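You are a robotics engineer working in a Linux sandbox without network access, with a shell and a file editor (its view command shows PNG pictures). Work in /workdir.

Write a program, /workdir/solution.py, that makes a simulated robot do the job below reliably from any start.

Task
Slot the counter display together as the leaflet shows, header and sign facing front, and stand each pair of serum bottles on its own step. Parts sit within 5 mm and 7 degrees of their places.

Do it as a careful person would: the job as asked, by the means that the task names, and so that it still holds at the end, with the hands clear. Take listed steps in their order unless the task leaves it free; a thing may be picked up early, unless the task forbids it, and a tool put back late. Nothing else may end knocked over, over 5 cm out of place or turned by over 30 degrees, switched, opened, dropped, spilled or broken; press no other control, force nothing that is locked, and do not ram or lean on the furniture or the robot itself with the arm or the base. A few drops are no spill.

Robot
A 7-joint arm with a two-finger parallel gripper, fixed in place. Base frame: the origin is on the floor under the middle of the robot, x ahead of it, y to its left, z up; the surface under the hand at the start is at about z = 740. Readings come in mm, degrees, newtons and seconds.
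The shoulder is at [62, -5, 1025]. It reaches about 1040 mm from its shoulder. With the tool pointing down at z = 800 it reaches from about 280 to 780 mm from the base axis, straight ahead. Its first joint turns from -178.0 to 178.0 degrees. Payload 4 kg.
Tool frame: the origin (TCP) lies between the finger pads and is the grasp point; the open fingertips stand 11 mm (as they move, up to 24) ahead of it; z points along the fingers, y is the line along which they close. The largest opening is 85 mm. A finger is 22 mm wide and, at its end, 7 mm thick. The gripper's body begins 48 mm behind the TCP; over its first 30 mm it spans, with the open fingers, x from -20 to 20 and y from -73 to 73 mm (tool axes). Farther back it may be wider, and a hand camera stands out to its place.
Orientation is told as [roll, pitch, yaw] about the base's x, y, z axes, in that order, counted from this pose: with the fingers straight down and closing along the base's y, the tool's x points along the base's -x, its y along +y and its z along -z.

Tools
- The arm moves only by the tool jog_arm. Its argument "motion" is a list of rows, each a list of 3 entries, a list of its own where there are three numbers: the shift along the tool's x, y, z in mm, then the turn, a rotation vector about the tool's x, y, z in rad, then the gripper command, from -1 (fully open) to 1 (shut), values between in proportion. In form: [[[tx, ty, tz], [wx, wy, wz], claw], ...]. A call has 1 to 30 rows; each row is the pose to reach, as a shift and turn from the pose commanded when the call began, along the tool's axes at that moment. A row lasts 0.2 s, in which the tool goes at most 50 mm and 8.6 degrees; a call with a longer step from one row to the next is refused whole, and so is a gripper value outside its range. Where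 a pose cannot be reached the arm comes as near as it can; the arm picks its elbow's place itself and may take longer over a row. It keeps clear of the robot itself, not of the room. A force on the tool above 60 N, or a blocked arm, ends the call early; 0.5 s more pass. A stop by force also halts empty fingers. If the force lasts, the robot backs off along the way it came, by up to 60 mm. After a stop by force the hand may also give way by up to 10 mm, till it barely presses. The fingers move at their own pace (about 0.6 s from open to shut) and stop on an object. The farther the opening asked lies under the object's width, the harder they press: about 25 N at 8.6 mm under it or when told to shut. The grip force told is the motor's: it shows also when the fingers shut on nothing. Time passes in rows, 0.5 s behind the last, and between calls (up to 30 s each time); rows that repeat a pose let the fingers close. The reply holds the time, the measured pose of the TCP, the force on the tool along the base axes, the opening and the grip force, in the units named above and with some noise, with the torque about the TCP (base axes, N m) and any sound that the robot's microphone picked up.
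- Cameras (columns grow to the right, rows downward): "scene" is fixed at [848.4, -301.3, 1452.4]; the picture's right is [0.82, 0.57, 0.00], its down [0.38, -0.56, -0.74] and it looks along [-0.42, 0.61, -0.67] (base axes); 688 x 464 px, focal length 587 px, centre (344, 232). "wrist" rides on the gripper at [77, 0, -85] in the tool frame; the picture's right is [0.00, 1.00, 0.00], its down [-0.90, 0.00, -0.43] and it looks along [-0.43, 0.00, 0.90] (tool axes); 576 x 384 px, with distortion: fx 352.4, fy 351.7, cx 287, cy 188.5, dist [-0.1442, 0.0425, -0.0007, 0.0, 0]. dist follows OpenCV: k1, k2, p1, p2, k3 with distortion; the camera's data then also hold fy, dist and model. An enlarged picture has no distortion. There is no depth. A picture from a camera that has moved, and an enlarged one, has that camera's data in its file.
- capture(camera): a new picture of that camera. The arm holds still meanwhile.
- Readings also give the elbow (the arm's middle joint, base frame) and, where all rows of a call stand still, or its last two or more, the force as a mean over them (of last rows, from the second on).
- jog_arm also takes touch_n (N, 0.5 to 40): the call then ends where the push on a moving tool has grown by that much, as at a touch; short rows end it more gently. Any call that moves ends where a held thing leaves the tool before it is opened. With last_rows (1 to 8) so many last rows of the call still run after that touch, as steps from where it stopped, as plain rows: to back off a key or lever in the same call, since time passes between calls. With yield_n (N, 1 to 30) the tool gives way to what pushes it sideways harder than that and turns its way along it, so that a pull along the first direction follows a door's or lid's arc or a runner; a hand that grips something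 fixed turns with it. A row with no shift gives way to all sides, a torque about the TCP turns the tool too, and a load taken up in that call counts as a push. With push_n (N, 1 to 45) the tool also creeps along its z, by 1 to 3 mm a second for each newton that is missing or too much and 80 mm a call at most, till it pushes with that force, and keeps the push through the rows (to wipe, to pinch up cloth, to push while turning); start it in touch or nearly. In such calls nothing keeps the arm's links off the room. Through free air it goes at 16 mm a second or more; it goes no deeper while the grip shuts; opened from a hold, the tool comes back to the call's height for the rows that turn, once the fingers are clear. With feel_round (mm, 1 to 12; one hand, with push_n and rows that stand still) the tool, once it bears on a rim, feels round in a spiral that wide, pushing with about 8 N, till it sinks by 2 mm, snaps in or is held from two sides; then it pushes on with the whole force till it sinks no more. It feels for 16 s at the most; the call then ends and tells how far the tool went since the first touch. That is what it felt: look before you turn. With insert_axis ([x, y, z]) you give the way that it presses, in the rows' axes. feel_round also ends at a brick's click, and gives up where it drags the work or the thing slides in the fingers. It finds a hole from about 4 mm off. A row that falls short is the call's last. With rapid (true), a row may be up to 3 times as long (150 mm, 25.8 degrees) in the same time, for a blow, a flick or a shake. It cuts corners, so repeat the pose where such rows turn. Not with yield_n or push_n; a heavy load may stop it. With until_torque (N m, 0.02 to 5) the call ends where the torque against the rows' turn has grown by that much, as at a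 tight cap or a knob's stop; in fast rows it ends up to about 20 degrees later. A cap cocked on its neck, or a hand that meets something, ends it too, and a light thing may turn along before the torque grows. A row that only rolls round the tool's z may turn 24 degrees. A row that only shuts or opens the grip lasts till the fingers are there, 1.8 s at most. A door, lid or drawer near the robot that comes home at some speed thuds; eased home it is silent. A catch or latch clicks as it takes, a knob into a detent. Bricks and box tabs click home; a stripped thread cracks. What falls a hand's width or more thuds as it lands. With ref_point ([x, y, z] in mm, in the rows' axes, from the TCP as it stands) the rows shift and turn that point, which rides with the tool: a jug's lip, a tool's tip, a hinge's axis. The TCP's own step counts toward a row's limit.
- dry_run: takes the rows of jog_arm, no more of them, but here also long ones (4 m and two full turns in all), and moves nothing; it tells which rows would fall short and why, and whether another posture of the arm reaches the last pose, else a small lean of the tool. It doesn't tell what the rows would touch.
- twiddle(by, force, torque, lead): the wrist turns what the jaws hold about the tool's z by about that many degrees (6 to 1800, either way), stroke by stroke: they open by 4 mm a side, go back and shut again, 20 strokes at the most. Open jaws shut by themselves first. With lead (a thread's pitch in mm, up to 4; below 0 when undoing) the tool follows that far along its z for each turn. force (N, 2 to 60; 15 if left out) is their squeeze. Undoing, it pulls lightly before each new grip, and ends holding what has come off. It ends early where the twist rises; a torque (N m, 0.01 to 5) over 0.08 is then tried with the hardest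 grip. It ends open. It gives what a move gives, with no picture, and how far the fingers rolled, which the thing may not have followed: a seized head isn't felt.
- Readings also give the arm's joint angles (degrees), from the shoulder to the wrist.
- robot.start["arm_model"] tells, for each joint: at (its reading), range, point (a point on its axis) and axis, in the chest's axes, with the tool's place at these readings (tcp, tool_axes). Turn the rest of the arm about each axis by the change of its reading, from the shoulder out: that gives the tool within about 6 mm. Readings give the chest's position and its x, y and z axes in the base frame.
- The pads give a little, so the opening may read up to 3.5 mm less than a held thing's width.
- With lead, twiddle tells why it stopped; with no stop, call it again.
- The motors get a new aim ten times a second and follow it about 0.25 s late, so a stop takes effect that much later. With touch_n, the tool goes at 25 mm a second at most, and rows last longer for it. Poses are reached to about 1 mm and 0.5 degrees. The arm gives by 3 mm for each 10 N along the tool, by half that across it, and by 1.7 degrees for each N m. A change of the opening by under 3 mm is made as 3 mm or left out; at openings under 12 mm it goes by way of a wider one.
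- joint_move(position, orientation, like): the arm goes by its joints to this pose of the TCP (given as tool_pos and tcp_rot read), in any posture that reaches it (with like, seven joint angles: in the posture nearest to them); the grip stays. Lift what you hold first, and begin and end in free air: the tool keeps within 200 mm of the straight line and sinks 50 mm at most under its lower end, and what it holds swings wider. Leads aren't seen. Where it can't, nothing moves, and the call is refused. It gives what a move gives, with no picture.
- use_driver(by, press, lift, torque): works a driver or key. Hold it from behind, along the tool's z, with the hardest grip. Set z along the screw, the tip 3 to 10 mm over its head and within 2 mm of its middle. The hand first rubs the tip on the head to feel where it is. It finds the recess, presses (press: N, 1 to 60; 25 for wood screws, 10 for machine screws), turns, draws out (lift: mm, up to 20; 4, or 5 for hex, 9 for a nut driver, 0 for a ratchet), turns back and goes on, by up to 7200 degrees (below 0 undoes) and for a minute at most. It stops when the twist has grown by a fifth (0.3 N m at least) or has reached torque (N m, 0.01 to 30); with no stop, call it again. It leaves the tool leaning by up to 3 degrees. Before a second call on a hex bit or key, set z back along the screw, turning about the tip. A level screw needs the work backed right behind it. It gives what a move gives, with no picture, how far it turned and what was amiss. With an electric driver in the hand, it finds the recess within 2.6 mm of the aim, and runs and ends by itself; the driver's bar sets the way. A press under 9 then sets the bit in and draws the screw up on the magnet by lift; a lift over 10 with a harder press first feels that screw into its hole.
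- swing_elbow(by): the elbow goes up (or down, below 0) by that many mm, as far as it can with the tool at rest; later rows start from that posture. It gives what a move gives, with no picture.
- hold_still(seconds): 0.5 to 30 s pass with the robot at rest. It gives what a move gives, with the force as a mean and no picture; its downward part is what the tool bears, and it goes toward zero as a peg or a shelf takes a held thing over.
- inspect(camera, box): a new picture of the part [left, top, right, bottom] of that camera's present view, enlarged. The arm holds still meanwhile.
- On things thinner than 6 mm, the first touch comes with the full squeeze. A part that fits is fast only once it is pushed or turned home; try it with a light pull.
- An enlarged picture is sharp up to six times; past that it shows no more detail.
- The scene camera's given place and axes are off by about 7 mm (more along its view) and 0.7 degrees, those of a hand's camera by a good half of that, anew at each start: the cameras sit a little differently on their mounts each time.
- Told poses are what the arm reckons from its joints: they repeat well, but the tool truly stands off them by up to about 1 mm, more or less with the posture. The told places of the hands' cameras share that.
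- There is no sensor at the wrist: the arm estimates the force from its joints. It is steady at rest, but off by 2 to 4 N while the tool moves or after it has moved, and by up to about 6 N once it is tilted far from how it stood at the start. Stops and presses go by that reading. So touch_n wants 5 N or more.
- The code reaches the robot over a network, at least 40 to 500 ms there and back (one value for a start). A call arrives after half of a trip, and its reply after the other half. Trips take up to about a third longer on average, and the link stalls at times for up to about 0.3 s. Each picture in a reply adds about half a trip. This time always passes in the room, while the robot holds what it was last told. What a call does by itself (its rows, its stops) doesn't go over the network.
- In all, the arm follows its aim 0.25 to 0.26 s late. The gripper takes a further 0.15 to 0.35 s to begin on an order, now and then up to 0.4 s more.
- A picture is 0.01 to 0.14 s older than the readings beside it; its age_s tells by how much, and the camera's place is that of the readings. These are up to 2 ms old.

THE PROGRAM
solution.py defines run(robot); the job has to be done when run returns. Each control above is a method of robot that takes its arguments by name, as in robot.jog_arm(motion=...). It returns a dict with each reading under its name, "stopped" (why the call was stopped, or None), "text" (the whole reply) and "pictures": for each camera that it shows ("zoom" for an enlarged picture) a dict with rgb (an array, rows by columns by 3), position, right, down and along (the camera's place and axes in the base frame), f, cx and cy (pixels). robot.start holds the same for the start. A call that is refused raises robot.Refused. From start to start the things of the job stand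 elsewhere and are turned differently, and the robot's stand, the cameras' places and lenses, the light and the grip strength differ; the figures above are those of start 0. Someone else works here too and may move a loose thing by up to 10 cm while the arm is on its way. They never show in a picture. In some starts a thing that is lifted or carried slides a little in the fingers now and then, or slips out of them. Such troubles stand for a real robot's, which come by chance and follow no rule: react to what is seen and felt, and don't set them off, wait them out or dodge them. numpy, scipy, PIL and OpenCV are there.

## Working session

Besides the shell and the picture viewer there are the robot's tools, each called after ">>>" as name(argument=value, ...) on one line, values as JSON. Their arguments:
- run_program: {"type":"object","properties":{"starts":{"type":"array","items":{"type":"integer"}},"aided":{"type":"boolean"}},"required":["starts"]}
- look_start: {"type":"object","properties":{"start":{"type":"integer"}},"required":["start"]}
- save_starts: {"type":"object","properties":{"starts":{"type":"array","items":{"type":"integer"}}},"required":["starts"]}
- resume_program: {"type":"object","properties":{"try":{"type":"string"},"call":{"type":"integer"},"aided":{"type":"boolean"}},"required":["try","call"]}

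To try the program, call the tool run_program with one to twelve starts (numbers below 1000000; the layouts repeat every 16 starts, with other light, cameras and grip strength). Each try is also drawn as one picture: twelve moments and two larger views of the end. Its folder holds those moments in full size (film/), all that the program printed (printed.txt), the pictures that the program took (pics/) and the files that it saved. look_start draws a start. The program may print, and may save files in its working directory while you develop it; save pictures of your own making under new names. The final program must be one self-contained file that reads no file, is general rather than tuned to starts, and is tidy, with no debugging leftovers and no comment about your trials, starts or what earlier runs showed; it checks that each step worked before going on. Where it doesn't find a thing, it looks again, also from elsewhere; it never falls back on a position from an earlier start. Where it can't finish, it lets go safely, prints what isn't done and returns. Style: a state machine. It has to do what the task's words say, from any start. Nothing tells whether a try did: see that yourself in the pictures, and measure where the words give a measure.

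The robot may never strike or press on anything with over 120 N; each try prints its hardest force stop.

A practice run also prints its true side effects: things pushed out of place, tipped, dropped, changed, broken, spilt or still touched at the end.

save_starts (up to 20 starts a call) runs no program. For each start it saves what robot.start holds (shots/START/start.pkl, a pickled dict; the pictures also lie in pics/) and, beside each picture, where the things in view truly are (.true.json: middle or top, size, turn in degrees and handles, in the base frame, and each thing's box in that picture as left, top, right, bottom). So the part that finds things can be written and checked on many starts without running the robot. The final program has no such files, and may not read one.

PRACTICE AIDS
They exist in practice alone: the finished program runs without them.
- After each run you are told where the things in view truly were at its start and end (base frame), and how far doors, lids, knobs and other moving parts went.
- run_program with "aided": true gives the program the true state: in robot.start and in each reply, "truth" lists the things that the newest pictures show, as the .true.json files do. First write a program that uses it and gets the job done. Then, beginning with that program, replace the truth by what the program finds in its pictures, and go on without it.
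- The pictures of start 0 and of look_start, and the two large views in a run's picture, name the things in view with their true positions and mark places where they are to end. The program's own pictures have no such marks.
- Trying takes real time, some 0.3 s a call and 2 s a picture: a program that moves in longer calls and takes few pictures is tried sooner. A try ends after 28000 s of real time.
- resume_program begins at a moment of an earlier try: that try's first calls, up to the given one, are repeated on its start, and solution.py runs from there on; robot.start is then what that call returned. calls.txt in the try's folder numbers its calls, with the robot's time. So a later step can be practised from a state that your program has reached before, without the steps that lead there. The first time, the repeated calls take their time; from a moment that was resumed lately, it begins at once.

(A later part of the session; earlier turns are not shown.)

```bash
cd /workdir && cat src/b_vision.py
```

```text
from a_geometry import *


# ------------------------------------------------------------------ pictures

# Per colour: middle and spread of log(R/G) and of log(B/G), and the least log brightness.
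PALETTE = np.array([(0.14, 0.08, -0.25, 0.10, 3.8),     # kraft
                    (0.11, 0.11, -0.15, 0.13, 3.3),     # cut edge
                    (-0.62, 0.27, 0.01, 0.14, 3.0),     # teal
                    (0.00, 0.07, -0.01, 0.08, 4.1),     # white
                    (0.95, 0.35, -0.12, 0.30, 3.2),     # red
                    (0.40, 0.15, 0.11, 0.09, 3.5),      # pink
                    (0.21, 0.12, 0.44, 0.20, 3.3),      # purple
                    (0.16, 0.14, -0.88, 0.36, 3.3)],    # yellow
                   np.float32)


def tint(rgb):
    logs = np.log(rgb + np.float32(8))
    return logs[..., 0] - logs[..., 1], logs[..., 2] - logs[..., 1], logs.mean(-1)


def likeness(tints, colour):
    """How well pixels match a colour of the palette, from 0 to 1."""
    red, blue, light = tints
    red0, red_spread, blue0, blue_spread, darkest = np.moveaxis(PALETTE[colour], -1, 0)
    apart = ((red - red0) / red_spread) ** 2 + ((blue - blue0) / blue_spread) ** 2
    return np.clip((light - darkest) * 4 + 0.5, 0, 1) / (1 + (apart / 1.6) ** 3)


PLINTH_RGB, BRIGHTEST_RGB = (147, 127, 97), (165, 165, 160)


class Camera:
    """What has been learnt about one camera: the error of its mount and its colour cast."""

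    def __init__(self, on_hand=False):
        self.on_hand = on_hand
        self.correction = np.eye(4)
        self.gains = np.ones(3, np.float32)

    def balance(self, rgb, standard):
        """Sets the gains so that pixels like these come out in the standard colour."""
        self.gains = (np.array(standard) / np.maximum(np.median(rgb, axis=0), 1)).astype(np.float32)


class View:
    """One picture with its camera, and the hand as it stood when the picture was taken."""

    def __init__(self, picture, camera, hand):
        self.camera, self.hand = camera, hand
        self.told = shift(picture["position"])
        left, _, right = np.linalg.svd(np.array([picture[k] for k in ("right", "down", "along")]).T)
        self.told[:3, :3] = left @ right
        self.f, self.fy = picture["f"], picture.get("fy", picture["f"])
        self.cx, self.cy = picture["cx"] - 0.5, picture["cy"] - 0.5
        self.dist = [float(k) for k in picture.get("dist", ())]
        self.image = cv2.GaussianBlur(np.asarray(picture["rgb"], np.float32), (0, 0), 0.7)
        self.height, self.width = self.image.shape[:2]
        self.mapped = None, None

    @property
    def pose(self):
        return self.told @ self.camera.correction

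    @property
    def eye(self):
        return place(self.pose)

    def pixels(self, ahead):
        """Pixel places of points given in the camera's frame; far outside if not in view."""
        depth = np.maximum(ahead[..., 2], 1)
        x, y = ahead[..., 0] / depth, ahead[..., 1] / depth
        if self.dist:
            k1, k2, p1, p2, k3 = self.dist
            r2 = np.minimum(x * x + y * y, 2)
            scale = 1 + r2 * (k1 + r2 * (k2 + r2 * k3))
            x, y = (x * scale + 2 * p1 * x * y + p2 * (r2 + 2 * x * x),
                    y * scale + 2 * p2 * x * y + p1 * (r2 + 2 * y * y))
        u = np.where(ahead[..., 2] > 5, self.cx + self.f * x, -1e3)
        return np.clip(np.stack([u, self.cy + self.fy * y], -1), -1e4, 1e4)

    def project(self, points):
        return self.pixels(apply(inv(self.pose), points))

    def trace(self, ahead, along):
        """Pixel places of edge points, the way out of their faces, and pixels per mm."""
        at = self.pixels(ahead)
        way = unit(self.pixels(ahead + along * 0.5) - at)
        return at, np.stack([-way[..., 1], way[..., 0]], -1), self.f / np.maximum(ahead[..., 2], 5)

    def holds(self, at, margin=0):
        return ((at[..., 0] > margin) & (at[..., 0] < self.width - 1 - margin)
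                & (at[..., 1] > margin) & (at[..., 1] < self.height - 1 - margin))

    def rgb(self, at):
        grid = np.atleast_3d(at).astype(np.float32) if at.ndim == 3 else at[None].astype(np.float32)
        values = cv2.remap(self.image, grid, None, cv2.INTER_LINEAR, borderMode=cv2.BORDER_REPLICATE)
        return values.reshape(*at.shape[:-1], 3) * self.camera.gains

    def brightest(self):
        pixels = self.image[::4, ::4].reshape(-1, 3)
        return pixels[pixels.sum(1) >= np.percentile(pixels.sum(1), 75)]

    @property
    def maps(self):
        """Each colour's likeness over the picture."""
        if self.mapped[0] is not self.camera.gains:
            tints = tint(self.image * self.camera.gains)
            maps = [cv2.GaussianBlur(likeness(tints, c), (0, 0), 1.0) for c in range(len(PALETTE))]
            self.mapped = self.camera.gains, np.array(maps)
        return self.mapped[1]

    @cached_property
    def clear(self):
        """For each colour, where the picture tells of it: that is where the hand doesn't cover it."""
        return np.tile(self.beside(self.hand), (len(PALETTE), 1, 1))

    def without(self, bodies):
        """The same view, telling nothing of the colours of these bodies where it shows them."""
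        view = copy(self)
        view.clear = self.clear.copy()
        for body in bodies:
            view.clear[[body.shape.colour, body.shape.back]] &= self.beside(body.solids)
        return view

    def beside(self, solids):
        covered = np.zeros((self.height, self.width), np.uint8)
        for solid in zip(solids.poses, solids.halves, solids.radii):
            ahead = apply(inv(self.pose), Solids(*solid).surface(12))
            at = self.pixels(ahead[ahead[:, 2] > 25])
            if len(at) > 2:
                cv2.fillConvexPoly(covered, cv2.convexHull(at.astype(np.int32)), 1)
        return covered == 0

    def look_up(self, at, colour):
        """A colour's likeness at pixel places, and whether the picture tells of them."""
        u = np.clip(at[..., 0] + 0.5, 0, self.width - 1).astype(np.intp)
        v = np.clip(at[..., 1] + 0.5, 0, self.height - 1).astype(np.intp)
        return self.maps[colour, v, u], self.holds(at) & self.clear[colour, v, u]


# ------------------------------------------------------------------ fitting models to edges

RESTING = (20, 20, 0.5, 0.1, 0.1, 20)       # how far a pose may be off: shifts, then turns
ANY_POSE = (20, 20, 20, 20, 20, 20)
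NEAR = (3, 2, 1.2, 1.2)                     # how far to look for edges, round by round
FAR = (10, 7, 5, *NEAR)


@dataclass(eq=False)
class Body:
    shape: Shape
    pose: np.ndarray

    @property
    def solids(self):
        return self.shape.solids.at(self.pose)

    @property
    def points(self):
        return apply(self.pose, self.shape.points)


class Play:
    """How far some bodies may be off together, along and about the axes of a frame."""

    def __init__(self, bodies, freedom, frame=None, reach=np.inf):
        self.bodies, self.freedom, self.reach = bodies, freedom, reach
        self.frame = shift(place(bodies[0].pose)) if frame is None else frame


@dataclass
class Fit:
    pose: np.ndarray
    seen: float         # mm of outline that the pictures should show
    support: float      # the share of it that they do show
    least: float = 1.0  # that share among the edges of the direction that shows worst

    @property
    def merit(self):
        return self.seen * (self.support - 0.33)


def match_edges(shape, pose, view, others, reach):
    """Looks across the model's outline for the picture's edges.

    Returns the points, the change of their miss with their place, the miss in mm,
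    its uncertainty, the quality of each match, the length that it stands for and its direction.
    """
    edges = shape.edges
    edges = Edges(edges.table[edges.showing(apply(inv(pose), view.eye))])
    to_camera = inv(view.pose) @ pose
    ahead = apply(to_camera, edges.point)
    at, out, scale = view.trace(ahead, edges.along @ to_camera[:3, :3].T)
    points = apply(pose, edges.point)
    keep = view.holds(at, 5)
    if keep.any():
        sight = points[keep] + unit(view.eye - points[keep]) * 1.5
        keep[keep] = ~(view.hand.hide(view.eye, sight, 0.8) | others.hide(view.eye, sight, 0.3)
                       | shape.solids.at(pose).hide(view.eye, sight, -0.7))
    if not keep.any():
        return None
    edges = Edges(edges.table[keep])
    ahead, at, out, scale, points = ahead[keep], at[keep], out[keep], scale[keep], points[keep]

    spread = np.clip(reach * scale, 2.0, 50)
    steps = np.arange(-np.ceil(spread.max()) - 4, np.ceil(spread.max()) + 4.1, 0.5)
    line = at[:, None] + steps[:, None] * out[:, None]
    beside = np.stack([out[:, 1], -out[:, 0]], -1)[:, None]
    rgb = (view.rgb(line - beside) + view.rgb(line) + view.rgb(line + beside)) / 3
    change = norm(rgb[:, 8:-4] - rgb[:, 4:-8], axis=-1)
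    light = (rgb[:, 8:-4] + rgb[:, 4:-8]).mean(-1) / 2
    # A bottle in the hand is seen at such a slant that its gloss hides its colour.
    glossy = shape.round and view.camera.on_hand and norm(view.eye - place(pose)) < 160
    inside = 1.0 if glossy else likeness(tint(rgb[:, 1:-11]), edges.colour[:, None])
    quality = inside * np.tanh(change / (light + 25) * 4)
    quality[:, 1:-1] *= (change[:, 1:-1] >= change[:, :-2]) & (change[:, 1:-1] > change[:, 2:])
    steps = steps[6:-6]
    quality *= (np.abs(steps) <= spread[:, None]) & view.holds(line[:, 6:-6], 2)
    best = (quality * np.exp(-0.7 * (steps / spread[:, None]) ** 2))[:, 1:-1].argmax(1) + 1
    rows = np.arange(len(best))
    before, peak, after = (change[rows, best + k] for k in (-1, 0, 1))
    fine = np.clip(0.25 * (after - before) / np.maximum(2 * peak - before - after, 1e-3), -0.25, 0.25)
    miss = (steps[best] + fine) / scale

    slope = np.stack([((view.pixels(ahead + axis * 0.2) - at) * out).sum(1) for axis in np.eye(3)], 1)
    slope = slope / (0.2 * scale[:, None]) @ view.pose[:3, :3].T
    foreshortened = norm(np.cross(edges.along @ pose[:3, :3].T, unit(view.eye - points)), axis=1)
    error = np.hypot(0.2, 0.5 / scale)
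    return points, slope, miss, error, quality[rows, best], edges.length * foreshortened, edges.along


def refine(bodies, views, plays, reaches, others=Solids(), cameras=None):
    """Moves models onto the pictures' edges and returns one Fit for each body.

    reaches tells how far to look in each round. cameras maps each camera that is to be
    corrected along with the bodies to its freedom.
    """
    cameras = cameras or {}
    mounts = {camera: camera.correction for camera in cameras}
    block = {camera: len(plays) + k for k, camera in enumerate(cameras)}
    spread = np.concatenate([np.zeros(0), *(play.freedom for play in plays), *cameras.values()])
    prior = 1 / np.maximum(spread, 1e-3) ** 2
    x = np.zeros((len(spread) // 6, 6))

    def pose_of(body):
        pose = body.pose
        for play, change in zip(plays, x):
            if body in play.bodies:
                pose = play.frame @ twist(change) @ inv(play.frame) @ pose
        return pose

    def lever(frame, points, slope):
        return np.c_[slope @ frame[:3, :3], np.radians(np.cross(points - place(frame), slope)) @ frame[:3, :3]]

    for reach in reaches:
        poses = [pose_of(body) for body in bodies]
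        solids = [body.shape.solids.at(pose) for body, pose in zip(bodies, poses)]
        rows, tally = [], np.zeros((len(bodies), 2, 3))
        for k, (body, pose) in enumerate(zip(bodies, poses)):
            rest = Solids.join([others, *solids[:k], *solids[k + 1:]]).near(place(pose), 260)
            within = min([reach] + [play.reach for play in plays if body in play.bodies])
            for view in views:
                found = match_edges(body.shape, pose, view, rest, within)
                if found is None:
                    continue
                points, slope, miss, error, quality, length, along = found
                J = np.zeros((len(miss), *x.shape))
                for n, play in enumerate(plays):
                    if body in play.bodies:
                        J[:, n] = lever(play.frame, points, slope)
                if view.camera in cameras:
                    J[:, block[view.camera]] = -lever(view.pose, points, slope)
                rows.append(np.c_[J.reshape(len(miss), -1), miss, error, quality ** 2 * length / 8])
                shown = (quality > 0.25) & (np.abs(miss) < 0.5 + 2 * error)
                tally[k] += np.array([length, length * shown]) @ along ** 2
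        if not rows:
            break
        rows = np.concatenate(rows)
        J, (miss, error, weight) = rows[:, :-3], rows[:, -3:].T
        step = np.zeros(x.size)
        for width in (reach, reach / 2, reach / 3, reach / 4):
            w = weight / error ** 2 / (1 + ((miss - J @ step) / np.maximum(1.3 * error, width)) ** 2) ** 2
            step = np.linalg.solve(J.T @ (J * w[:, None]) + np.diag(prior), J.T @ (w * miss) - prior * x.ravel())
        x += step.reshape(x.shape)
        for camera, n in block.items():
            camera.correction = mounts[camera] @ twist(x[n])
    return [Fit(pose_of(body), seen.sum(), shown.sum() / max(seen.sum(), 1),
                (shown / np.maximum(seen, 1))[seen >= 0.15 * seen.sum()].min())
            for body, (seen, shown) in zip(bodies, tally)]


def fit_one(shape, pose, views, freedom, others=Solids(), reaches=NEAR, frame=None):
    body = Body(shape, pose)
    return refine([body], views, [Play([body], freedom, frame)], reaches, others)[0]


# ------------------------------------------------------------------ searching for parts

def colour_scores(shape, poses, views, depth, others=None, stride=1):
    """How well each pose puts the model's colours just inside its outline and not outside."""
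    edges = Edges(shape.sparse_edges.table[::stride])
    total = np.zeros(len(poses))
    for view in views:
        shown = np.ones(len(edges.point), bool)
        if others is not None:
            shown = ~others.hide(view.eye, apply(poses[0], edges.point), -1)
        within = np.flatnonzero(view.holds(view.project(poses[:, :3, 3]), -60))
        for batch in np.array_split(within, len(within) // 2000 + 1):
            T = (inv(view.pose) @ poses[batch]).astype(np.float32)
            R, origin = T[:, :3, :3], T[:, :3, 3]
            eyes = -np.einsum("nij,ni->nj", R, origin)
            n, k = np.nonzero(edges.showing(eyes) & shown)
            ahead = np.einsum("nij,nj->ni", R[n], edges.point[k].astype(np.float32)) + origin[n]
            along = np.einsum("nij,nj->ni", R[n], edges.along[k].astype(np.float32))
            at, out, scale = view.trace(ahead, along)
            across = out * np.maximum(scale * depth, 1.5)[:, None]
            inner, known = view.look_up(at - across, edges.colour[k])
            outer, _ = view.look_up(at + across, edges.colour[k])
            weight = known * edges.length[k]
            if not shape.round:
                weight = weight * np.clip(4 * (unit(eyes[n] - edges.point[k]) * edges.normal[k]).sum(1), 0, 1)
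            total[batch] += np.bincount(n, (inner * (1.3 - outer) - 0.45) * weight, len(T))
    return total


def climb(shape, pose, views, spread, others=None, rounds=6):
    """Improves a pose's colour score by trying ever smaller random changes."""
    random = np.random.default_rng(0)
    best = pose[None]
    for k in range(rounds):
        change = random.normal(size=(160, 6)) * spread * 0.68 ** k
        change[:len(best)] = 0
        poses = best[np.arange(len(change)) % len(best)]
        poses[:, :3, :3] = Rotation.from_rotvec(change[:, 3:], degrees=True).as_matrix() @ poses[:, :3, :3]
        poses[:, :3, 3] += change[:, :3]
        scores = colour_scores(shape, poses, views, max(shape.band * 0.8 ** k, 1.5), others)
        best = poses[np.argsort(-scores)[:6]]
    return best[0]


def colour_at(points, views, colour):
    """How plainly the pictures show a colour at each point."""
    shown, known = np.swapaxes([view.look_up(view.project(points), colour) for view in views], 0, 1)
    return (shown * known).sum(0) / (known.sum(0) + 0.5)


def spread_out(turns, middles):
    poses = np.tile(turns, (len(middles), 1, 1))
    poses[:, :3, 3] += np.repeat(middles, len(turns), 0)
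    return poses


def resting_poses(shape, views, spots, rest=UPRIGHT):
    """Poses in one way of lying, at those spots of a top where the part's colour stands out."""
    heights = apply(rest, shape.points)[:, 2]
    middles = spots - Z * heights.min()
    probes = middles + Z * (heights.max() if shape in (PLINTH, STEP) else 0)
    colour = shape.back if rest[2, 1] > 0.9 else shape.colour
    near = (X, -X, Y, -Y, Z, -Z) if shape in (SIGN, HEADER) else (np.zeros(3),)
    strength = np.max([colour_at(probes + step * 10, views, colour) for step in near], 0)
    if colour == WHITE:
        ring = [turn(Z, yaw)[:3, 0] * 30 for yaw in range(0, 360, 45)]
        strength -= np.min([colour_at(probes + step, views, colour) for step in ring], 0)
    order = np.argsort(-strength)[:2500 if colour == WHITE else 900]
    turns = np.array([turn(Z, yaw) @ rest for yaw in range(5, shape.headings(rest), 10)])
    return spread_out(turns, middles[order[strength[order] > 0.12]])


def loose_poses(shape, views, space, spacing, colour):
    """Poses in every attitude round the blobs of one of the part's colours in a grid of points."""
    size = np.ptp(shape.points, axis=0).max() / spacing
    points = space.reshape(-1, 3)
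    strength = colour_at(points, views, colour).reshape(space.shape[:3]) ** 2
    blobs = gaussian_filter(strength, size / 10) - 0.8 * gaussian_filter(strength, (size / 3, size / 3, 0))
    turns = np.tile(np.eye(4), (150 if shape.round else 700, 1, 1))
    turns[:, :3, :3] = Rotation.random(len(turns), 0).as_matrix()
    turns[:, :3, 3] = -turns[:, :3, :3] @ shape.points.mean(0)
    return spread_out(turns, points[np.argsort(-blobs.ravel())[:160]])


def search(shape, views, poses, others=Solids(), tilts=False, seeds=4, wanted=1):
    """Finds parts from rough poses; returns Fits, the likeliest first.

    It ends when the wanted number show plainly, or when that many seeds have been tried.
    """
    if len(others.poses) and len(poses):
        middles, index = np.unique(poses[:, :3, 3].round(), axis=0, return_inverse=True)
        free = np.concatenate([others.distances(some).min(0) > 0.5 for some in np.array_split(middles, 20)])
        poses = poses[free[index.ravel()]]
    if not len(poses):
        return []
    poses = poses[np.argsort(-colour_scores(shape, poses, views, shape.band, stride=5))[:5000]]
    scores = colour_scores(shape, poses, views, shape.band)
    fits = []
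    while len(fits) < seeds and wanted and scores.max() > -np.inf:
        seed = poses[scores.argmax()]
        alike = np.einsum("nij,ij->n", poses[:, :3, :3], seed[:3, :3]) > 2.6
        scores[alike & (norm(poses[:, :3, 3] - place(seed), axis=1) < 25)] = -np.inf
        pose = climb(shape, seed, views, (6, 6, 6, 7, 7, 7) if tilts else (5, 5, 0, 0, 0, 6), others)
        freedom = ANY_POSE if tilts else RESTING
        fit = fit_one(shape, pose, views, freedom, others, (4, *NEAR))
        rivals = [fit_one(shape, fit.pose @ change, views, freedom, others) for change in shape.lookalikes]
        fit = max([fit, *rivals], key=lambda fit: fit.support * (fit.seen > 50))
        solids = shape.solids.at(fit.pose)
        if fit.support > shape.proof + 0.2 and fit.least > shape.proof and others.clearance(solids.poses[:, :3, 3]) > 0:
            scores[solids.distances(poses[:, :3, 3]).min(0) < 10] = -np.inf
            others, wanted = Solids.join([others, solids]), wanted - 1
        fits.append(fit)
    return sorted(fits, key=lambda fit: -fit.merit)
```

```bash
cd /workdir && cat tools/ed.py && cat tools/devhook.py && cat tools/rp.py && cat /tmp/s5.py && ls runs | tail -20
```

```text
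def sub(p,*pairs):
    p='/workdir/'+(p if '/' in p else 'src/'+p); s=open(p).read()
    for a,b in zip(pairs[::2],pairs[1::2]):
        assert s.count(a)==1,(p,a,s.count(a)); s=s.replace(a,b)
    open(p,'w').write(s)
import pickle as _pk, time as _tm, traceback as _tb, io as _io, base64 as _b64, zlib as _zl
_SHAPES={s.name:s for s in [PLINTH,SIDE,STEP,HEADER,SIGN,*BOTTLES,RACKS[SIDE]]}
class _P(_pk.Pickler):
    def persistent_id(s,o):
        if isinstance(o,Shape): return ('shape',o.name)
        if isinstance(o,Spot):
            for k,q in enumerate(SEATS):
                if q is o: return ('seat',k)
        if isinstance(o,type) and globals().get(o.__name__) is o and o.__module__==Job.__module__: return ('cls',o.__name__)
class _U(_pk.Unpickler):
    def persistent_load(s,p): return _SHAPES[p[1]] if p[0]=='shape' else SEATS[p[1]] if p[0]=='seat' else globals()[p[1]]
def snapshot(job):
    d={k:v for k,v in job.__dict__.items() if k not in('robot','arm','eyes','planner','state') and not callable(v)}
    f=_io.BytesIO(); _P(f).dump((d,{k:c.__dict__ for k,c in job.eyes.cameras.items()},job.arm.claw,{k:v for k,v in job.arm.reading.items() if k not in('pictures','truth','text')})); return f.getvalue()
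def restore(job,blob):
    d,cams,claw,reading=_U(_io.BytesIO(blob)).load(); job.__dict__.update(d)
    if job.bench and isinstance(job.bench.racks,Solids):
        b=job.bench; parts=b.parts; b.racks=[]; b.parts=[h for k,h in enumerate(b.homes) if h.shape is not HEADER or abs(h.pose[:3,0]@b.frame[:3,0])>.9]; b.note_homes(); b.parts=parts; b.refusals=set(); job.clues=[]
    job.__dict__.setdefault('in_doubt',False)
    if job.bench:
        if not isinstance(job.bench.__dict__.get('traces'),dict):
            old=job.bench.__dict__.get('traces',[]); job.bench.traces={}
            for q in old: job.bench.traces.setdefault(q.shape,[]).append(q.pose)
        if job.held: job.bench.traces.setdefault(job.plan.part.shape,[job.plan.part.pose])
        for r,h in zip(job.bench.racks,[h for h in job.bench.homes if h.shape in RACKS]): r.shape=RACKS[h.shape]
    job.arm.claw=claw; job.arm.reading=reading
    for k,c in cams.items(): job.eyes.cameras[k].__dict__.update(c)
class _Spy:
    def __init__(s,robot,log,start=None):
        s.r=robot; s.start=start or robot.start; s.Refused=robot.Refused; s.rec=[('start',{},s.strip(s.start))]; s.log=log; s.truth=robot.start.get('truth',[]); s.clock=0; s.snaps=[]
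    def strip(s,r): return {**r,'pictures':{k:{a:b for a,b in p.items() if a!='rgb'} for k,p in r.get('pictures',{}).items()}}
    def __getattr__(s,n):
        def f(**k):
            try: r=getattr(s.r,n)(**k)
            except s.Refused as e: s.log('   REFUSED',e); s.rec.append((n,k,None)); raise
            s.rec.append((n,k,s.strip(r))); s.clock=r.get('clock',s.clock)
            if r.get('truth'): s.truth=r['truth']
            ex=[l for l in r['text'].split('\n') if l.startswith('heard')]
            if r['stopped'] and not (k.get('touch_n')==TOUCH and 'as much as was ask' in r['stopped']) or ex: s.log('   !',len(s.rec)-1,str(r['stopped'])[:70],ex,'F',r.get('ft_force'),'w',r.get('width'))
            return r
        return f
def instrument(job,spy,log):
    f1=lambda v:'('+' '.join(f'{x:.1f}' for x in np.ravel(v))+')'
    def terr(b):
        T=[t for t in spy.truth if b.shape.name.split()[-1] in t['name']]
        if not T: return ''
        t=min(T,key=lambda t:norm(t['centre']-place(b.pose))); R=turn(Z,45)[:3,:3]
        return f" err{f1(R@(place(b.pose)-t['centre']))} tilt {angle(b.pose[:3,2],Z):.0f}/{t['tilt']}"
    last={}
    fu=Bench.follow_up
    def follow_up(self,*a,**k):
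        last['fits']=fu(self,*a,**k); return last['fits']
    Bench.follow_up=follow_up
    def wrap_(name):
        h=getattr(job,name)
        def g():
            t=_tm.process_time(); n0=len(spy.rec)-1; h0=job.held; nxt=None
            spy.snaps.append((n0,name,snapshot(job)))
            if UNTIL and name=='approach' and job.seat.name.endswith(tuple(UNTIL.split(','))) and job.bench.at_home(job.plan.part): return State.STOP
            try:
                if name=='carry': forced_drop(job,log)
                nxt=h(); return nxt
            finally:
                x=''; b=job.bench; p=job.plan
                try:
                    fs=lambda q: f" fit {last['fits'][q].seen:.0f}/{last['fits'][q].support:.2f}"
                    if name in('survey','search','review') and b: x='missing '+str([s.name for s in b.missing()])+' '+' '.join(f"{q.shape.name[:4]}{f1(apply(inv(b.frame),place(q.pose)))}t{angle(q.pose[:3,2],Z):.0f}" for q in b.parts if name=='search' and (not any(b.occupant(s) is q for s in SEATS)) and not any(norm(place(q.pose)-place(hm.pose))<4 for hm in b.homes))+terr(b.plinth)
                    if name=='choose' and nxt is State.APPROACH: x=f"{job.seat.name} cost {p.cost:.1f} to '{p.target.name}' lean {job.planner.held_over(p.source,p.grasp,p.source.depth)[1]} {job.planner.held_over(p.target,p.grasp,p.target.depth)[1]} tilt {angle((p.source.pose@p.grasp.pose)[:3,2],-Z):.0f} {angle((p.target.pose@p.grasp.pose)[:3,2],-Z):.0f} w{p.grasp.width}{'s'*p.grasp.skims}"+('' if p.target.name else f" at{f1(apply(inv(b.frame),place(p.target.pose)))}t{angle(p.target.pose[:3,2],Z):.0f}")
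                    if name=='approach': x=fs(p.part)+terr(p.part)
                    if name=='grasp': x=f'w {job.arm.width}'+(' scoop' if p.grasp.scoop else f' look {job.last_look.seen:.0f}/{job.last_look.support:.2f}/{job.last_look.least:.2f}')
                    if name=='aim' and job.held: x=f"slip{f1(offset(np.eye(4),inv(job.held.pose)@h0.pose))}"+fs(p.part)+terr(p.part)+' | base'+fs(b.plinth)+terr(b.plinth)
                    if name=='insert' and job.held: x=f"stops {[round(float(c[2]['tool_pos'][2]-place(job.planner.held_over(p.target,job.held,0)[0])[2]),1) for c in spy.rec[n0+1:] if c[2] and c[2]['stopped']]} left {place(job.arm.pose)[2]-place(job.planner.held_over(p.target,job.held,0)[0])[2]:.1f} F{f1(job.arm.reading['ft_force'])} probes {len(job.probes)}"
                    if name=='verify': m=misfit(p.part.shape,p.part.pose,b.seat_pose(job.seat) if p.target.name else p.target.pose); x=f"misfit{f1(m[0])} {m[1]:.1f}"+fs(p.part)+terr(p.part)
                except Exception as e: x='logerr '+repr(e)
                if name not in('carry','release','lift') or nxt is None: log(f"{n0} {spy.clock:.0f}s {name}>{nxt.name.lower() if nxt else 'EXC'} {x}"+(f" cpu{_tm.process_time()-t:.0f}" if _tm.process_time()-t>8 else ''))
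        setattr(job,name,g)
    for s in State:
        if s is not State.STOP: wrap_(s.name.lower())
DROP=None
def forced_drop(job,log):
    """DROP = (salt, {word: chance}): lets go part way along the route, once a seat."""
    if not DROP or job.counts['forced '+job.seat.name]: return
    job.counts['forced '+job.seat.name]+=1
    rng=np.random.default_rng([DROP[0],SEATS.index(job.seat),int(abs(job.robot.start['tool_pos'][0])*10)])
    if rng.random()>max([p for w,p in DROP[1].items() if w in job.seat.name],default=0): return
    t=job.plan.target; pts=np.r_[hand_points(round(job.arm.width)),apply(inv(job.held.pose),job.plan.part.shape.points)]
    poses,rooms=job.planner.route(job.planner.held_over(t,job.held,t.depth+HOVER)[0],pts,job.bench.obstacles())
    share=rng.random()**1.3; n=max(1,int(share*len(poses))); job.move(poses[:n],np.clip(rooms[:n]/35,.3,.8))
    log(f'   DROP {job.seat.name} share {share:.2f} at',np.round(apply(inv(job.bench.frame),place(job.arm.pose@inv(job.held.pose)))))
    job.arm.grip(job.held.width+6); job.held=None; raise Interrupted
def blank(start):
    for k,p in start['pictures'].items(): p['rgb']=np.full((464,688,3) if k=='scene' else (384,576,3),128,np.uint8)
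    return start
RESUME=None
UNTIL=None
def run(robot):
    out=open('log.txt','w')
    def log(*a): print(*a,file=out,flush=True)
    start=None
    if RESUME: start,n0,name,blob,_=min(_pk.loads(_zl.decompress(_b64.b64decode(RESUME))),key=lambda c:norm(np.array(c[4])-robot.start['tool_pos'])); blank(start)
    spy=_Spy(robot,log,start)
    try:
        job=Job(spy)
        if RESUME:
            restore(job,blob); spy.rec+=[('skip',{},None)]*n0; job.state=State[name.upper()]
        instrument(job,spy,log); job.run()
    except Exception: log(_tb.format_exc()); print('crash')
    finally: _pk.dump(spy.rec,open('calls.pkl','wb')); _pk.dump(spy.snaps,open('snaps.pkl','wb'))
"""Offline replay helpers: r=Run('013_start4'); job=r.job(call[,state]); r.view(job,call)."""
import sys,glob,pickle,types,time,os
sys.path.insert(0,'/workdir/tools'); import build
S=types.ModuleType('S'); sys.modules['S']=S; exec(compile(build.source(True),'/workdir/solution.py','exec'),S.__dict__)
globals().update({k:v for k,v in S.__dict__.items() if not k.startswith('__')})
from PIL import Image
np.set_printoptions(suppress=True,precision=2,linewidth=170)
class Diverged(Exception): pass
class Run:
    Refused=type('Refused',(Exception,),{})
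    def __init__(s,name):
        s.d=glob.glob(f'/workdir/runs/{name}*')[0] if '_' not in name else f'/workdir/runs/{name}'
        s.rec=pickle.load(open(s.d+'/calls.pkl','rb')); s.n=0
        s.snaps=pickle.load(open(s.d+'/snaps.pkl','rb')) if os.path.exists(s.d+'/snaps.pkl') else []
        fs=sorted(glob.glob(s.d+'/pics/*.png'),key=lambda f:int(os.path.basename(f).split('_')[0]))
        calls=[n for n,c in enumerate(s.rec) if n and c[2] and c[2]['pictures']]
        s.files={n:[f] for n,f in zip(calls[::-1],fs[::-1])}; s.files[0]=fs[:2]
        s.start=s.reply(0)
    def reply(s,n):
        r=dict(s.rec[n][2]); P={}
        for k,p in r['pictures'].items():
            f=[q for q in s.files.get(n,[]) if q.endswith(k+'.png')]
            P[k]={**p,'rgb':np.array(Image.open(f[0]).convert('RGB')) if f else np.full((464,688,3) if k=='scene' else (384,576,3),128,np.uint8)}
        r['pictures']=P; return r
    def take(s,kind):
        """next recorded reply of this kind; moves may be split differently"""
        if kind=='jog_arm':
            if s.n+1<len(s.rec) and s.rec[s.n+1][0]==kind: s.n+=1
            return s.reply(max(k for k in range(s.n+1) if s.rec[k][0] in('jog_arm','start')))
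        s.n+=1
        while s.rec[s.n][0]=='jog_arm': s.n+=1; s.cur.arm.reading=s.reply(s.n-1)
        if s.rec[s.n][0]!=kind: raise Diverged((s.n,kind))
        return s.reply(s.n)
    def jog_arm(s,**k): return s.take('jog_arm')
    def capture(s,**k): return s.take('capture')
    def inspect(s,**k): return s.take('inspect')
    def job(s,call=0,state=None):
        job=s.cur=Job(s); s.n=call
        if call or state: restore(job,[q for q in s.snaps if q[0]==call and state in(None,q[1])][0][2])
        return job
    def view(s,job,n):
        job.arm.reading=s.reply(max(k for k in range(n+1) if s.rec[k][0] in('jog_arm','start') and s.rec[k][2]))
        (k,p),=s.reply(n)['pictures'].items()
        return job.eyes.view(p,'wrist' if k=='wrist' else 'scene')
    def truth(s,n): return s.rec[n][2].get('truth')
def overlay(view,bodies,others=Solids(),s=1,hand=True):
    im=cv2.resize(np.clip(view.image*view.camera.gains*1.2,0,255).astype(np.uint8),None,fx=s,fy=s,interpolation=cv2.INTER_CUBIC)
    if hand:
        cs,_=cv2.findContours(cv2.resize((~view.clear[CUT]).astype(np.uint8),None,fx=s,fy=s),cv2.RETR_LIST,cv2.CHAIN_APPROX_NONE); cv2.drawContours(im,cs,-1,(255,0,255),1)
    for b in bodies:
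        m=match_edges(b.shape,b.pose,view,Solids.join([others]+[o.solids for o in bodies if o is not b]),1.2)
        if m is None: continue
        ok=(m[4]>.25)&(abs(m[2])<.5+2*m[3])
        for p,o in zip(view.project(m[0]),ok): cv2.circle(im,tuple(np.round(((p+.5)*s-.5)*16).astype(int)),14,(0,255,0) if o else (255,0,0),-1,cv2.LINE_AA,4)
    return im
def sheet(ims,cols,name='a'):
    w=max(i.shape[1] for i in ims);h=max(i.shape[0] for i in ims); M=Image.new('RGB',(w*cols,h*((len(ims)+cols-1)//cols)))
    for k,i in enumerate(ims): M.paste(Image.fromarray(i),(w*(k%cols),h*(k//cols)))
    M.save(f'/workdir/view/{name}.png')
from rp import *
r=Run('036_start218'); ims=[]
for a in (205,255):
    job=r.job(a,'aim'); b=job.bench; part=job.plan.part; tool=job.arm.pose
    views=[r.view(job,a+1),r.view(job,a+2)]; part.pose=tool@inv(job.held.pose)
    for n in range(a-6,a+3):
        if r.rec[n][2]: print(n,r.rec[n][0],r.rec[n][2].get('width'),r.rec[n][2].get('tcp_rot'),[(t['centre'],t['yaw'],t['tilt']) for t in r.truth(n) if 'header' in t['name']])
    best=[]
    for sw in range(-24,25,6):
      for tx in (-6,0,6):
        P=tool@turned_about(Z*22,Y,sw)@turned_about(Z*22,X,tx)@inv(job.held.pose)
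        best.append(fit_one(HEADER,P,views,(6,3,8,6,8,6),b.solids(),FAR[1:],tool))
    best.sort(key=lambda f:-f.merit)
    for f in best[:3]: print(f.seen,f.support,offset(np.eye(4),inv(tool)@f.pose@job.held.pose),place(f.pose))
    ims+=[overlay(v,[Body(HEADER,best[0].pose)],b.solids()) for v in views]
sheet(ims,2)
029_start208
029_start209
029_start210
029_start211
030_start212
030_start213
030_start214
030_start215
030_start216
030_start217
030_start218
030_start219
030_start220
030_start221
031_start212
032_start216
033_start218
034_start218
035_start218
036_start218
```

```bash
cd /workdir && cat src/a_geometry.py
```

```text
"""Slots a card counter display together and stands six serum bottles on its steps.

Every part is found by fitting its model to the camera pictures. A state machine
takes the parts in the leaflet's order: find, pick, carry, insert, check.
Lengths are in mm, angles in degrees, poses are 4 x 4 matrices in the base frame.
"""
from collections import Counter
from copy import copy
from dataclasses import dataclass, replace
from enum import Enum, auto
from functools import cached_property, lru_cache
from itertools import product

import cv2
import numpy as np
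from scipy.ndimage import gaussian_filter
from scipy.spatial import KDTree
from scipy.spatial.transform import Rotation

# ------------------------------------------------------------------ poses

X, Y, Z = np.eye(3)
inv = np.linalg.inv
norm = np.linalg.norm


def unit(v):
    return v / np.maximum(norm(v, axis=-1, keepdims=True), 1e-9)


def shift(*p):
    T = np.eye(4)
    T[:3, 3] = np.ravel(p)
    return T


def turn(axis, degrees=1.0):
    T = np.eye(4)
    T[:3, :3] = Rotation.from_rotvec(np.asarray(axis, float) * degrees, degrees=True).as_matrix()
    return T


def place(T):
    return T[:3, 3]


def rotvec(T):
    return Rotation.from_matrix(T[:3, :3]).as_rotvec(degrees=True)


def apply(T, points):
    return np.asarray(points, float) @ T[:3, :3].T + T[:3, 3]


def turned_about(point, axis, degrees=1.0):
    return shift(point) @ turn(axis, degrees) @ shift(-np.asarray(point))


def twist(x):
    """The pose that shifts by x[:3] and turns by the rotation vector x[3:]."""
    return shift(x[:3]) @ turn(x[3:])


def offset(A, B):
    """The shift and turn that lead from pose A to pose B, along A's axes."""
    D = inv(A) @ B
    return np.r_[place(D), rotvec(D)]


def between(A, B, share):
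    return A @ twist(offset(A, B) * share)


def heading(v):
    return np.degrees(np.arctan2(v[1], v[0]))


def levelled(T, height):
    """A pose set level at a height, with the heading of its x kept."""
    return shift(*place(T)[:2], height) @ turn(Z, heading(T[:3, 0]))


def angle(a, b):
    return np.degrees(np.arccos(np.clip(unit(a) @ unit(b), -1, 1)))


def wrap(degrees):
    return (degrees + 180) % 360 - 180


# ------------------------------------------------------------------ solids

class Solids:
    """A set of boxes, some with rounded upright edges, for sight lines and clearances."""

    def __init__(self, poses=(), halves=(), radii=()):
        self.poses = np.reshape(poses, (-1, 4, 4)).astype(float)
        self.halves = np.reshape(halves, (-1, 3)).astype(float)
        self.radii = np.ravel(radii).astype(float)

    @staticmethod
    def box(xs, ys, zs, radius=0.0):
        ends = np.array([xs, ys, zs], float)
        return Solids(shift(ends.mean(1)), np.ptp(ends, axis=1) / 2, radius)

    @staticmethod
    def join(sets):
        sets = [Solids(), *sets]
        return Solids(np.concatenate([s.poses for s in sets]),
                      np.concatenate([s.halves for s in sets]),
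                      np.concatenate([s.radii for s in sets]))

    def at(self, T):
        return Solids(T @ self.poses, self.halves, self.radii)

    def local(self, points):
        return (points[None] - self.poses[:, None, :3, 3]) @ self.poses[:, :3, :3]

    def only(self, keep):
        return Solids(self.poses[keep], self.halves[keep], self.radii[keep])

    def near(self, centre, radius):
        return self.only(self.distances(np.array([centre]))[:, 0] < radius)

    def distances(self, points):
        """Signed distance of each point (columns) from each solid (rows)."""
        q = np.abs(self.local(points)) - self.halves[:, None]
        radii = self.radii[:, None]
        across = q[..., :2] + radii[..., None]
        across = norm(np.maximum(across, 0), axis=-1) + np.minimum(across.max(-1), 0) - radii
        up = q[..., 2]
        outside = np.hypot(np.maximum(across, 0), np.maximum(up, 0))
        return outside + np.minimum(np.maximum(across, up), 0)

    def clearance(self, points):
        """The least distance of the points from the solids, up to 50."""
        groups = np.resize(points, (len(points) // 20 + 1, 20, 3))
        rough = self.distances(groups[:, 10])
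        close = rough - norm(groups - groups[:, 10:11], axis=-1).max(1) <= rough.min(initial=50.0)
        return self.only(close.any(1)).distances(groups[close.any(0)].reshape(-1, 3)).min(initial=50.0)

    def hide(self, eye, points, grow=0.0):
        """Which of the points lie behind a solid, seen from the eye."""
        halves = (self.halves + grow - 0.3 * self.radii[:, None] * [1, 1, 0])[:, None]
        start = self.local(np.array([eye]))
        ray = self.local(points) - start
        ray[np.abs(ray) < 1e-9] = 1e-9
        a, b = (-halves - start) / ray, (halves - start) / ray
        enter, leave = np.minimum(a, b).max(-1), np.maximum(a, b).min(-1)
        return ((enter < leave) & (enter > 0) & (enter < 1)).any(0)

    def surface(self, spacing):
        """Points spread over the faces of the solids, with neighbours following each other."""
        points = []
        for T, half, radius in zip(self.poses, self.halves, self.radii):
            axes = [np.linspace(-h, h, int(np.ceil(2 * h / spacing)) + 1) for h in half]
            grid = np.stack(np.meshgrid(*axes), -1).reshape(-1, 3)
            grid = grid[(np.abs(grid) > half - 1e-6).any(1)]
            if radius:
                grid[:, :2] *= radius / np.maximum(norm(grid[:, :2], axis=1, keepdims=True), radius)
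            points.append(apply(T, grid))
        points = np.concatenate(points)
        return points[KDTree(points).indices]


# ------------------------------------------------------------------ shapes of the parts

KRAFT, CUT, TEAL, WHITE, RED, PINK, PURPLE, YELLOW = range(8)


class Shape:
    """A part's model: points along its edges, each with the face that it bounds, and solids."""

    def __init__(self, name, colour, solids, rests, twins=(np.eye(4),)):
        self.name, self.colour, self.back = name, colour, colour
        self.solids = Solids.join(solids)
        self.points = self.solids.surface(10)
        self.rests = rests                  # the turns in which it can lie on a level top
        self.twins = twins                  # the turns that leave it looking the same
        self.round = False
        self.lookalikes = []                # changes of pose that leave it looking nearly the same
        self.proof = 0.5                    # the share of its outline that has to show
        self.band = 5.0                     # how far inside its outline its colours are looked for
        self.normal = self.thickness = None     # of a plate
        self.rows = []

    def edge(self, a, b, left, right, both=True, spacing=4.0):
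        """An edge from a to b between two faces, each given as (normal, colour)."""
        a, b = np.asarray(a, float), np.asarray(b, float)
        length = norm(b - a)
        count = max(1, round(length / spacing))
        along = (b - a) / length
        faces = [(left, right, along), (right, left, -along)]
        for (normal, colour), (other, other_colour), way in faces[:1 + both]:
            for share in (np.arange(count) + 0.5) / count:
                self.rows.append([*(a + (b - a) * share), *way, *normal, *other,
                                  colour, other_colour, length / count])

    def plate(self, outline, u, v, half, front, back, rim):
        """An outline (anticlockwise in u, v) drawn out to both sides of its plane."""
        n = np.cross(u, v)
        corners = np.array(outline, float) @ np.array([u, v])
        self.normal, self.thickness = n, 2 * half
        ends = np.roll(corners, -1, 0)
        normals = np.cross(unit(ends - corners), n)
        rims = np.broadcast_to(rim, len(corners))
        for i, (a, b) in enumerate(zip(corners, ends)):
            facet = (normals[i], rims[i])
            self.edge(a + n * half, b + n * half, (n, front), facet)
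            self.edge(b - n * half, a - n * half, (-n, back), facet)
            self.edge(a + n * half, a - n * half, facet, (normals[i - 1], rims[i - 1]))

    def lathe(self, profile, colours, sectors=24):
        """A body turned about z from a profile of (radius, z), bottom to top."""
        profile = np.array(profile, float)
        steps = unit(np.diff(profile, axis=0))

        def ray(k):
            return turn(Z, 360 * k / sectors)[:3, 0]

        def point(i, k):
            return ray(k) * profile[i, 0] + Z * profile[i, 1]

        def face(i, k):
            return ray(k + 0.5) * steps[i, 1] - Z * steps[i, 0], colours[i]

        for k in range(sectors):
            for i in range(1, len(steps)):
                self.edge(point(i, k), point(i, k + 1), face(i, k), face(i - 1, k))
                if i < len(steps) - 1:
                    self.edge(point(i + 1, k), point(i, k), face(i, k), face(i, k - 1))

    def headings(self, rest):
        """The range of yaws over which the part looks different when it rests in this way."""
        return 360 // len(self.twins) if abs(rest[2, 2]) > 0.9 else 360

    @cached_property
    def edges(self):
        return Edges(np.array(self.rows))

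    @cached_property
    def sparse_edges(self):
        """An even sample of the edges of the printed and painted faces."""
        table = self.edges.table[self.edges.colour != CUT]
        count = min(len(table), 400 if self.round else 120)
        share = table[:, 14].sum() / count
        table = table[np.searchsorted(np.cumsum(table[:, 14]), (np.arange(count) + 0.5) * share)]
        table[:, 14] = share
        return Edges(table)


class Edges:
    """Columns of a shape's table of edge points."""

    def __init__(self, table):
        self.table = table
        self.point, self.along = table[:, 0:3], table[:, 3:6]
        self.normal, self.other = table[:, 6:9], table[:, 9:12]
        self.colour, self.other_colour = table[:, 12].astype(int), table[:, 13].astype(int)
        self.length = table[:, 14]
        self.flat = (self.normal * self.other).sum(1) < 0.9

    def showing(self, eyes):
        """Which points show as an outline or a change of colour; eyes are in the part's frame."""
        grazing = 0.1 * norm(eyes, axis=-1, keepdims=True)

        def facing(normal):
            return eyes @ normal.T > (normal * self.point).sum(1) + grazing * self.flat
        return facing(self.normal) & (~facing(self.other) | (self.colour != self.other_colour))


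UPRIGHT = np.eye(4)
HALF_TURN = turn(Z, 180)
SIDE_X, SIDE_Y, SIDE_SLOT_FLOOR = 70.0, 9.3, -7.0       # in the plinth's frame
SIGN_Y, SIGN_SLOT_FLOOR = -97.8, -1.0
TREADS = [(-61.7, -21.0), (-8.7, 9.0), (44.3, 39.0)]    # y and z in a side's frame
FORK_Y, FORK_FLOOR, FORK_TOP = 79.0, 49.0, 76.0
RECESS_X, RECESS_FLOOR = 32.0, 9.0                      # in a step's frame


def notches(bottom, depth):
    """The lower outline of a part that straddles both sides, from left to right."""
    notch = [(-6.7, 0), (-3.7, 4.5), (-3.7, depth), (3.7, depth), (3.7, 4.5), (6.7, 0)]
    return [(x + dx, bottom + dz) for x in (-SIDE_X, SIDE_X) for dx, dz in notch]


def make_plinth():
    shape = Shape("plinth", KRAFT, [Solids.box((-100, 100), (-111, 111), (-13, 13))], [UPRIGHT])
    shape.plate([(-100, -111), (100, -111), (100, 111), (-100, 111)], X, Y, 13,
                KRAFT, KRAFT, [TEAL, KRAFT, KRAFT, KRAFT])
    slots = [((x, SIDE_Y, 13), Y, 93, 6.7, 3.7, 4.0) for x in (-SIDE_X, SIDE_X)]
    for middle, axis, reach, mouth, throat, depth in slots + [((0, SIGN_Y, 13), X, 41, 4.6, 2.6, 3.0)]:
        for along in (axis, -axis):
            out = np.cross(Z, along)
            bevel = (unit(Z * (mouth - throat) - out * depth), KRAFT)
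            rim, lip = middle + out * mouth, middle + out * throat - Z * depth
            end = middle + along * reach
            shape.edge(rim - along * reach, rim + along * reach, (Z, KRAFT), bevel, False)
            shape.edge(lip - along * reach, lip + along * reach, bevel, (-out, CUT), False)
            shape.edge(end + out * throat, end - out * throat, (Z, KRAFT), (-along, CUT), False, 2)
    return shape


def make_side():
    outline = [(-92, -76), (92, -76), (92, 72), (89, 76), (86, 76), (83, 72), (83, FORK_FLOOR),
               (75, FORK_FLOOR), (75, 72), (72.3, 76), (69.5, 76), (67, 72)]
    solids = [Solids.box((-3, 3), (67, 92), (-76, FORK_FLOOR)),
              Solids.box((-3, 3), (67, 75), (FORK_FLOOR, FORK_TOP)),
              Solids.box((-3, 3), (83, 92), (FORK_FLOOR, FORK_TOP))]
    for y, z in reversed(TREADS):
        lip = y - 30.3
        outline += [(lip + 53, z), (lip + 7.5, z), (lip + 7.5, z + 6), (lip + 4.8, z + 10),
                    (lip + 2.6, z + 10), (lip, z + 6)]
        solids += [Solids.box((-3, 3), (lip, lip + 53), (-76, z)),
                   Solids.box((-3, 3), (lip + 0.7, lip + 6.8), (z, z + 9))]
    shape = Shape("side", TEAL, solids, [UPRIGHT, turn(Y, 90), turn(Y, -90)])
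    shape.plate(outline, Y, Z, 3, TEAL, TEAL, CUT)
    return shape


def make_step():
    solids = [Solids.box((-92, 92), (-22, 22), (3, 15))]
    solids += [Solids.box(xs, ys, (-15, 3)) for xs in ((-92, -74), (-66, 66), (74, 92))
               for ys in ((-22, -17), (17, 22))]
    shape = Shape("step", WHITE, solids, [UPRIGHT, turn(X, 90), turn(X, 180), turn(Y, 90)], (UPRIGHT, HALF_TURN))
    shape.proof = 0.7
    shape.lookalikes = [shift(way * 2 * RECESS_X, 0, 0) for way in (1, -1)]
    wall = [(-92, -15), *notches(-15, 18), (92, -15)]
    for T in shape.twins:
        x, y = T[:3, 0], T[:3, 1]
        foot = apply(T, [(u, -22, v) for u, v in wall])
        for a, b in zip(foot, foot[1:]):
            cut = np.cross(unit(b - a), -y), CUT
            shape.edge(a, b, (-y, WHITE), cut, False)
            shape.edge(b + y * 5, a + y * 5, (y, WHITE), cut, False)
        shape.edge(*apply(T, [(-92, -22, 15), (92, -22, 15)]), (Z, WHITE), (-y, WHITE))
        for half, top, order in ((22, 15, 1), (17, 3, -1)):
            end = apply(T, [(92, -half, -15), (92, -half, top), (92, half, top), (92, half, -15)])[::order]
            for a, b in zip(end, end[1:]):
                shape.edge(a, b, (np.cross(x, unit(b - a)), WHITE), (x, CUT), False)
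        rays = [turn(Z, -a)[:3, 0] for a in np.linspace(0, 360, 33)]
        for a, b in zip(rays, rays[1:]):
            middle = x * RECESS_X + Z * 15
            shape.edge(middle + a * 14, middle + b * 14, (Z, WHITE), (-unit(a + b), CUT), False)
    return shape


def header_top(x):
    return 23.5 + 29 * np.sqrt(1 - (x / 98) ** 2)


def make_header():
    solids = [Solids.box((-x, x), (-3, 3), (low, header_top(x)))
              for x, low in ((98, -32.5), (88, 23), (66, 36), (35, 44))]
    solids += [Solids.box(xs, (-3, 3), (-52.5, -32.5)) for xs in ((-98, -74), (-66, 66), (74, 98))]
    shape = Shape("header", TEAL, solids, [UPRIGHT, turn(X, 90), turn(X, -90)])
    shape.back = KRAFT
    arc = [(x, header_top(x)) for x in 98 * np.cos(np.linspace(0, np.pi, 25))]
    shape.plate([(-98, -52.5), *notches(-52.5, 20), (98, -52.5), *arc], X, Z, 3, KRAFT, KRAFT, CUT)
    label = np.array([(-92, -3, -26.5), (92, -3, -26.5), (92, -3, 25.5), (-92, -3, 25.5)])
    for a, b in zip(label, np.roll(label, -1, 0)):
        shape.edge(a, b, (-Y, TEAL), (-Y, KRAFT))
    return shape


def make_sign():
    shape = Shape("sign", RED, [Solids.box((-40, 40), (-2, 2), (-21, 21))],
                  [UPRIGHT, turn(X, 90), turn(X, -90)])
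    shape.back, shape.band, shape.proof = WHITE, 3.0, 0.42
    shape.plate([(-40, -21), (40, -21), (40, 21), (-40, 21)], X, Z, 2, RED, WHITE, WHITE)
    return shape


def make_rack(half, gap):
    """Two rails along x that hold a plate upright."""
    rails = [(gap / 2, gap / 2 + 7.7), (-gap / 2 - 7.7, -gap / 2)]
    shape = Shape("rack", KRAFT, [Solids.box((-half, half), ys, (-6, 6)) for ys in rails], [UPRIGHT])
    for near, far in rails:
        shape.plate([(-half, near), (half, near), (half, far), (-half, far)], X, Y, 6, KRAFT, KRAFT, KRAFT)
    return shape


def make_bottle(name, colour):
    solids = [Solids.box((-13, 13), (-13, 13), (-34, 14), 13),
              Solids.box((-9, 9), (-9, 9), (14, 34), 9)]
    spins = [turn(Z, spin) for spin in range(0, 360, 15)]
    shape = Shape(name + " bottle", colour, solids, [UPRIGHT, turn(Y, 90)], spins)
    shape.round, shape.proof = True, 0.33
    profile = [(0, -34), (11, -34), (13, -31.5), (13, -21), (13, -5), (13, 11), (12, 14),
               (9.1, 16), (9.1, 33.3), (8.4, 34), (0, 34)]
    shape.lathe(profile, [colour] * 3 + [WHITE] + [colour] * 6)
    return shape


PLINTH, SIDE, STEP, HEADER, SIGN = make_plinth(), make_side(), make_step(), make_header(), make_sign()
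BOTTLES = [make_bottle("pink", PINK), make_bottle("yellow", YELLOW), make_bottle("purple", PURPLE)]
RACKS = {SIDE: make_rack(60, 6.6), HEADER: make_rack(45, 6.6), SIGN: make_rack(25, 4.6)}


# ------------------------------------------------------------------ the hand

def tip_reach(opening):
    """How far the fingertips stand ahead of the TCP at an opening."""
    return np.sqrt(57.15 ** 2 - (opening / 2 - 4.9) ** 2) - 32.0


def hand_solids(opening):
    """Fingers, linkage, body, wrist and camera in the tool frame."""
    inner, tip = opening / 2, tip_reach(opening)
    elbow = np.array([0, 62, -66 - opening * 0.2])
    knuckle = np.array([0, inner + 20, tip - 50])
    link = shift((elbow + knuckle) / 2) @ turn(X, heading((knuckle - elbow)[1:]) - 90)
    finger = Solids.join([
        Solids.box((-11, 11), (inner, inner + 7.5), (tip - 24, tip)),
        Solids.box((-11, 11), (inner, inner + 13), (tip - 40, tip - 24)),
        Solids.box((-14, 14), (inner + 2, inner + 25), (tip - 57, tip - 40)),
        Solids(link, (14, 7, norm(knuckle - elbow) / 2 + 5), 0)])
    return Solids.join([
        finger, finger.at(HALF_TURN),
        Solids.box((-20, 20), (-inner - 14, inner + 14), (-78, -48)),
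        Solids.box((-20, 20), (-52, 52), (-110, -78)),
        Solids.box((-39, 39), (-39, 39), (-140, -78), 39),
        Solids.box((-46, 46), (-46, 46), (-310, -140), 46),
        Solids.box((38, 106), (-20, 20), (-125, -75)),
        Solids.box((40, 88), (-48, 48), (-190, -145))])
```

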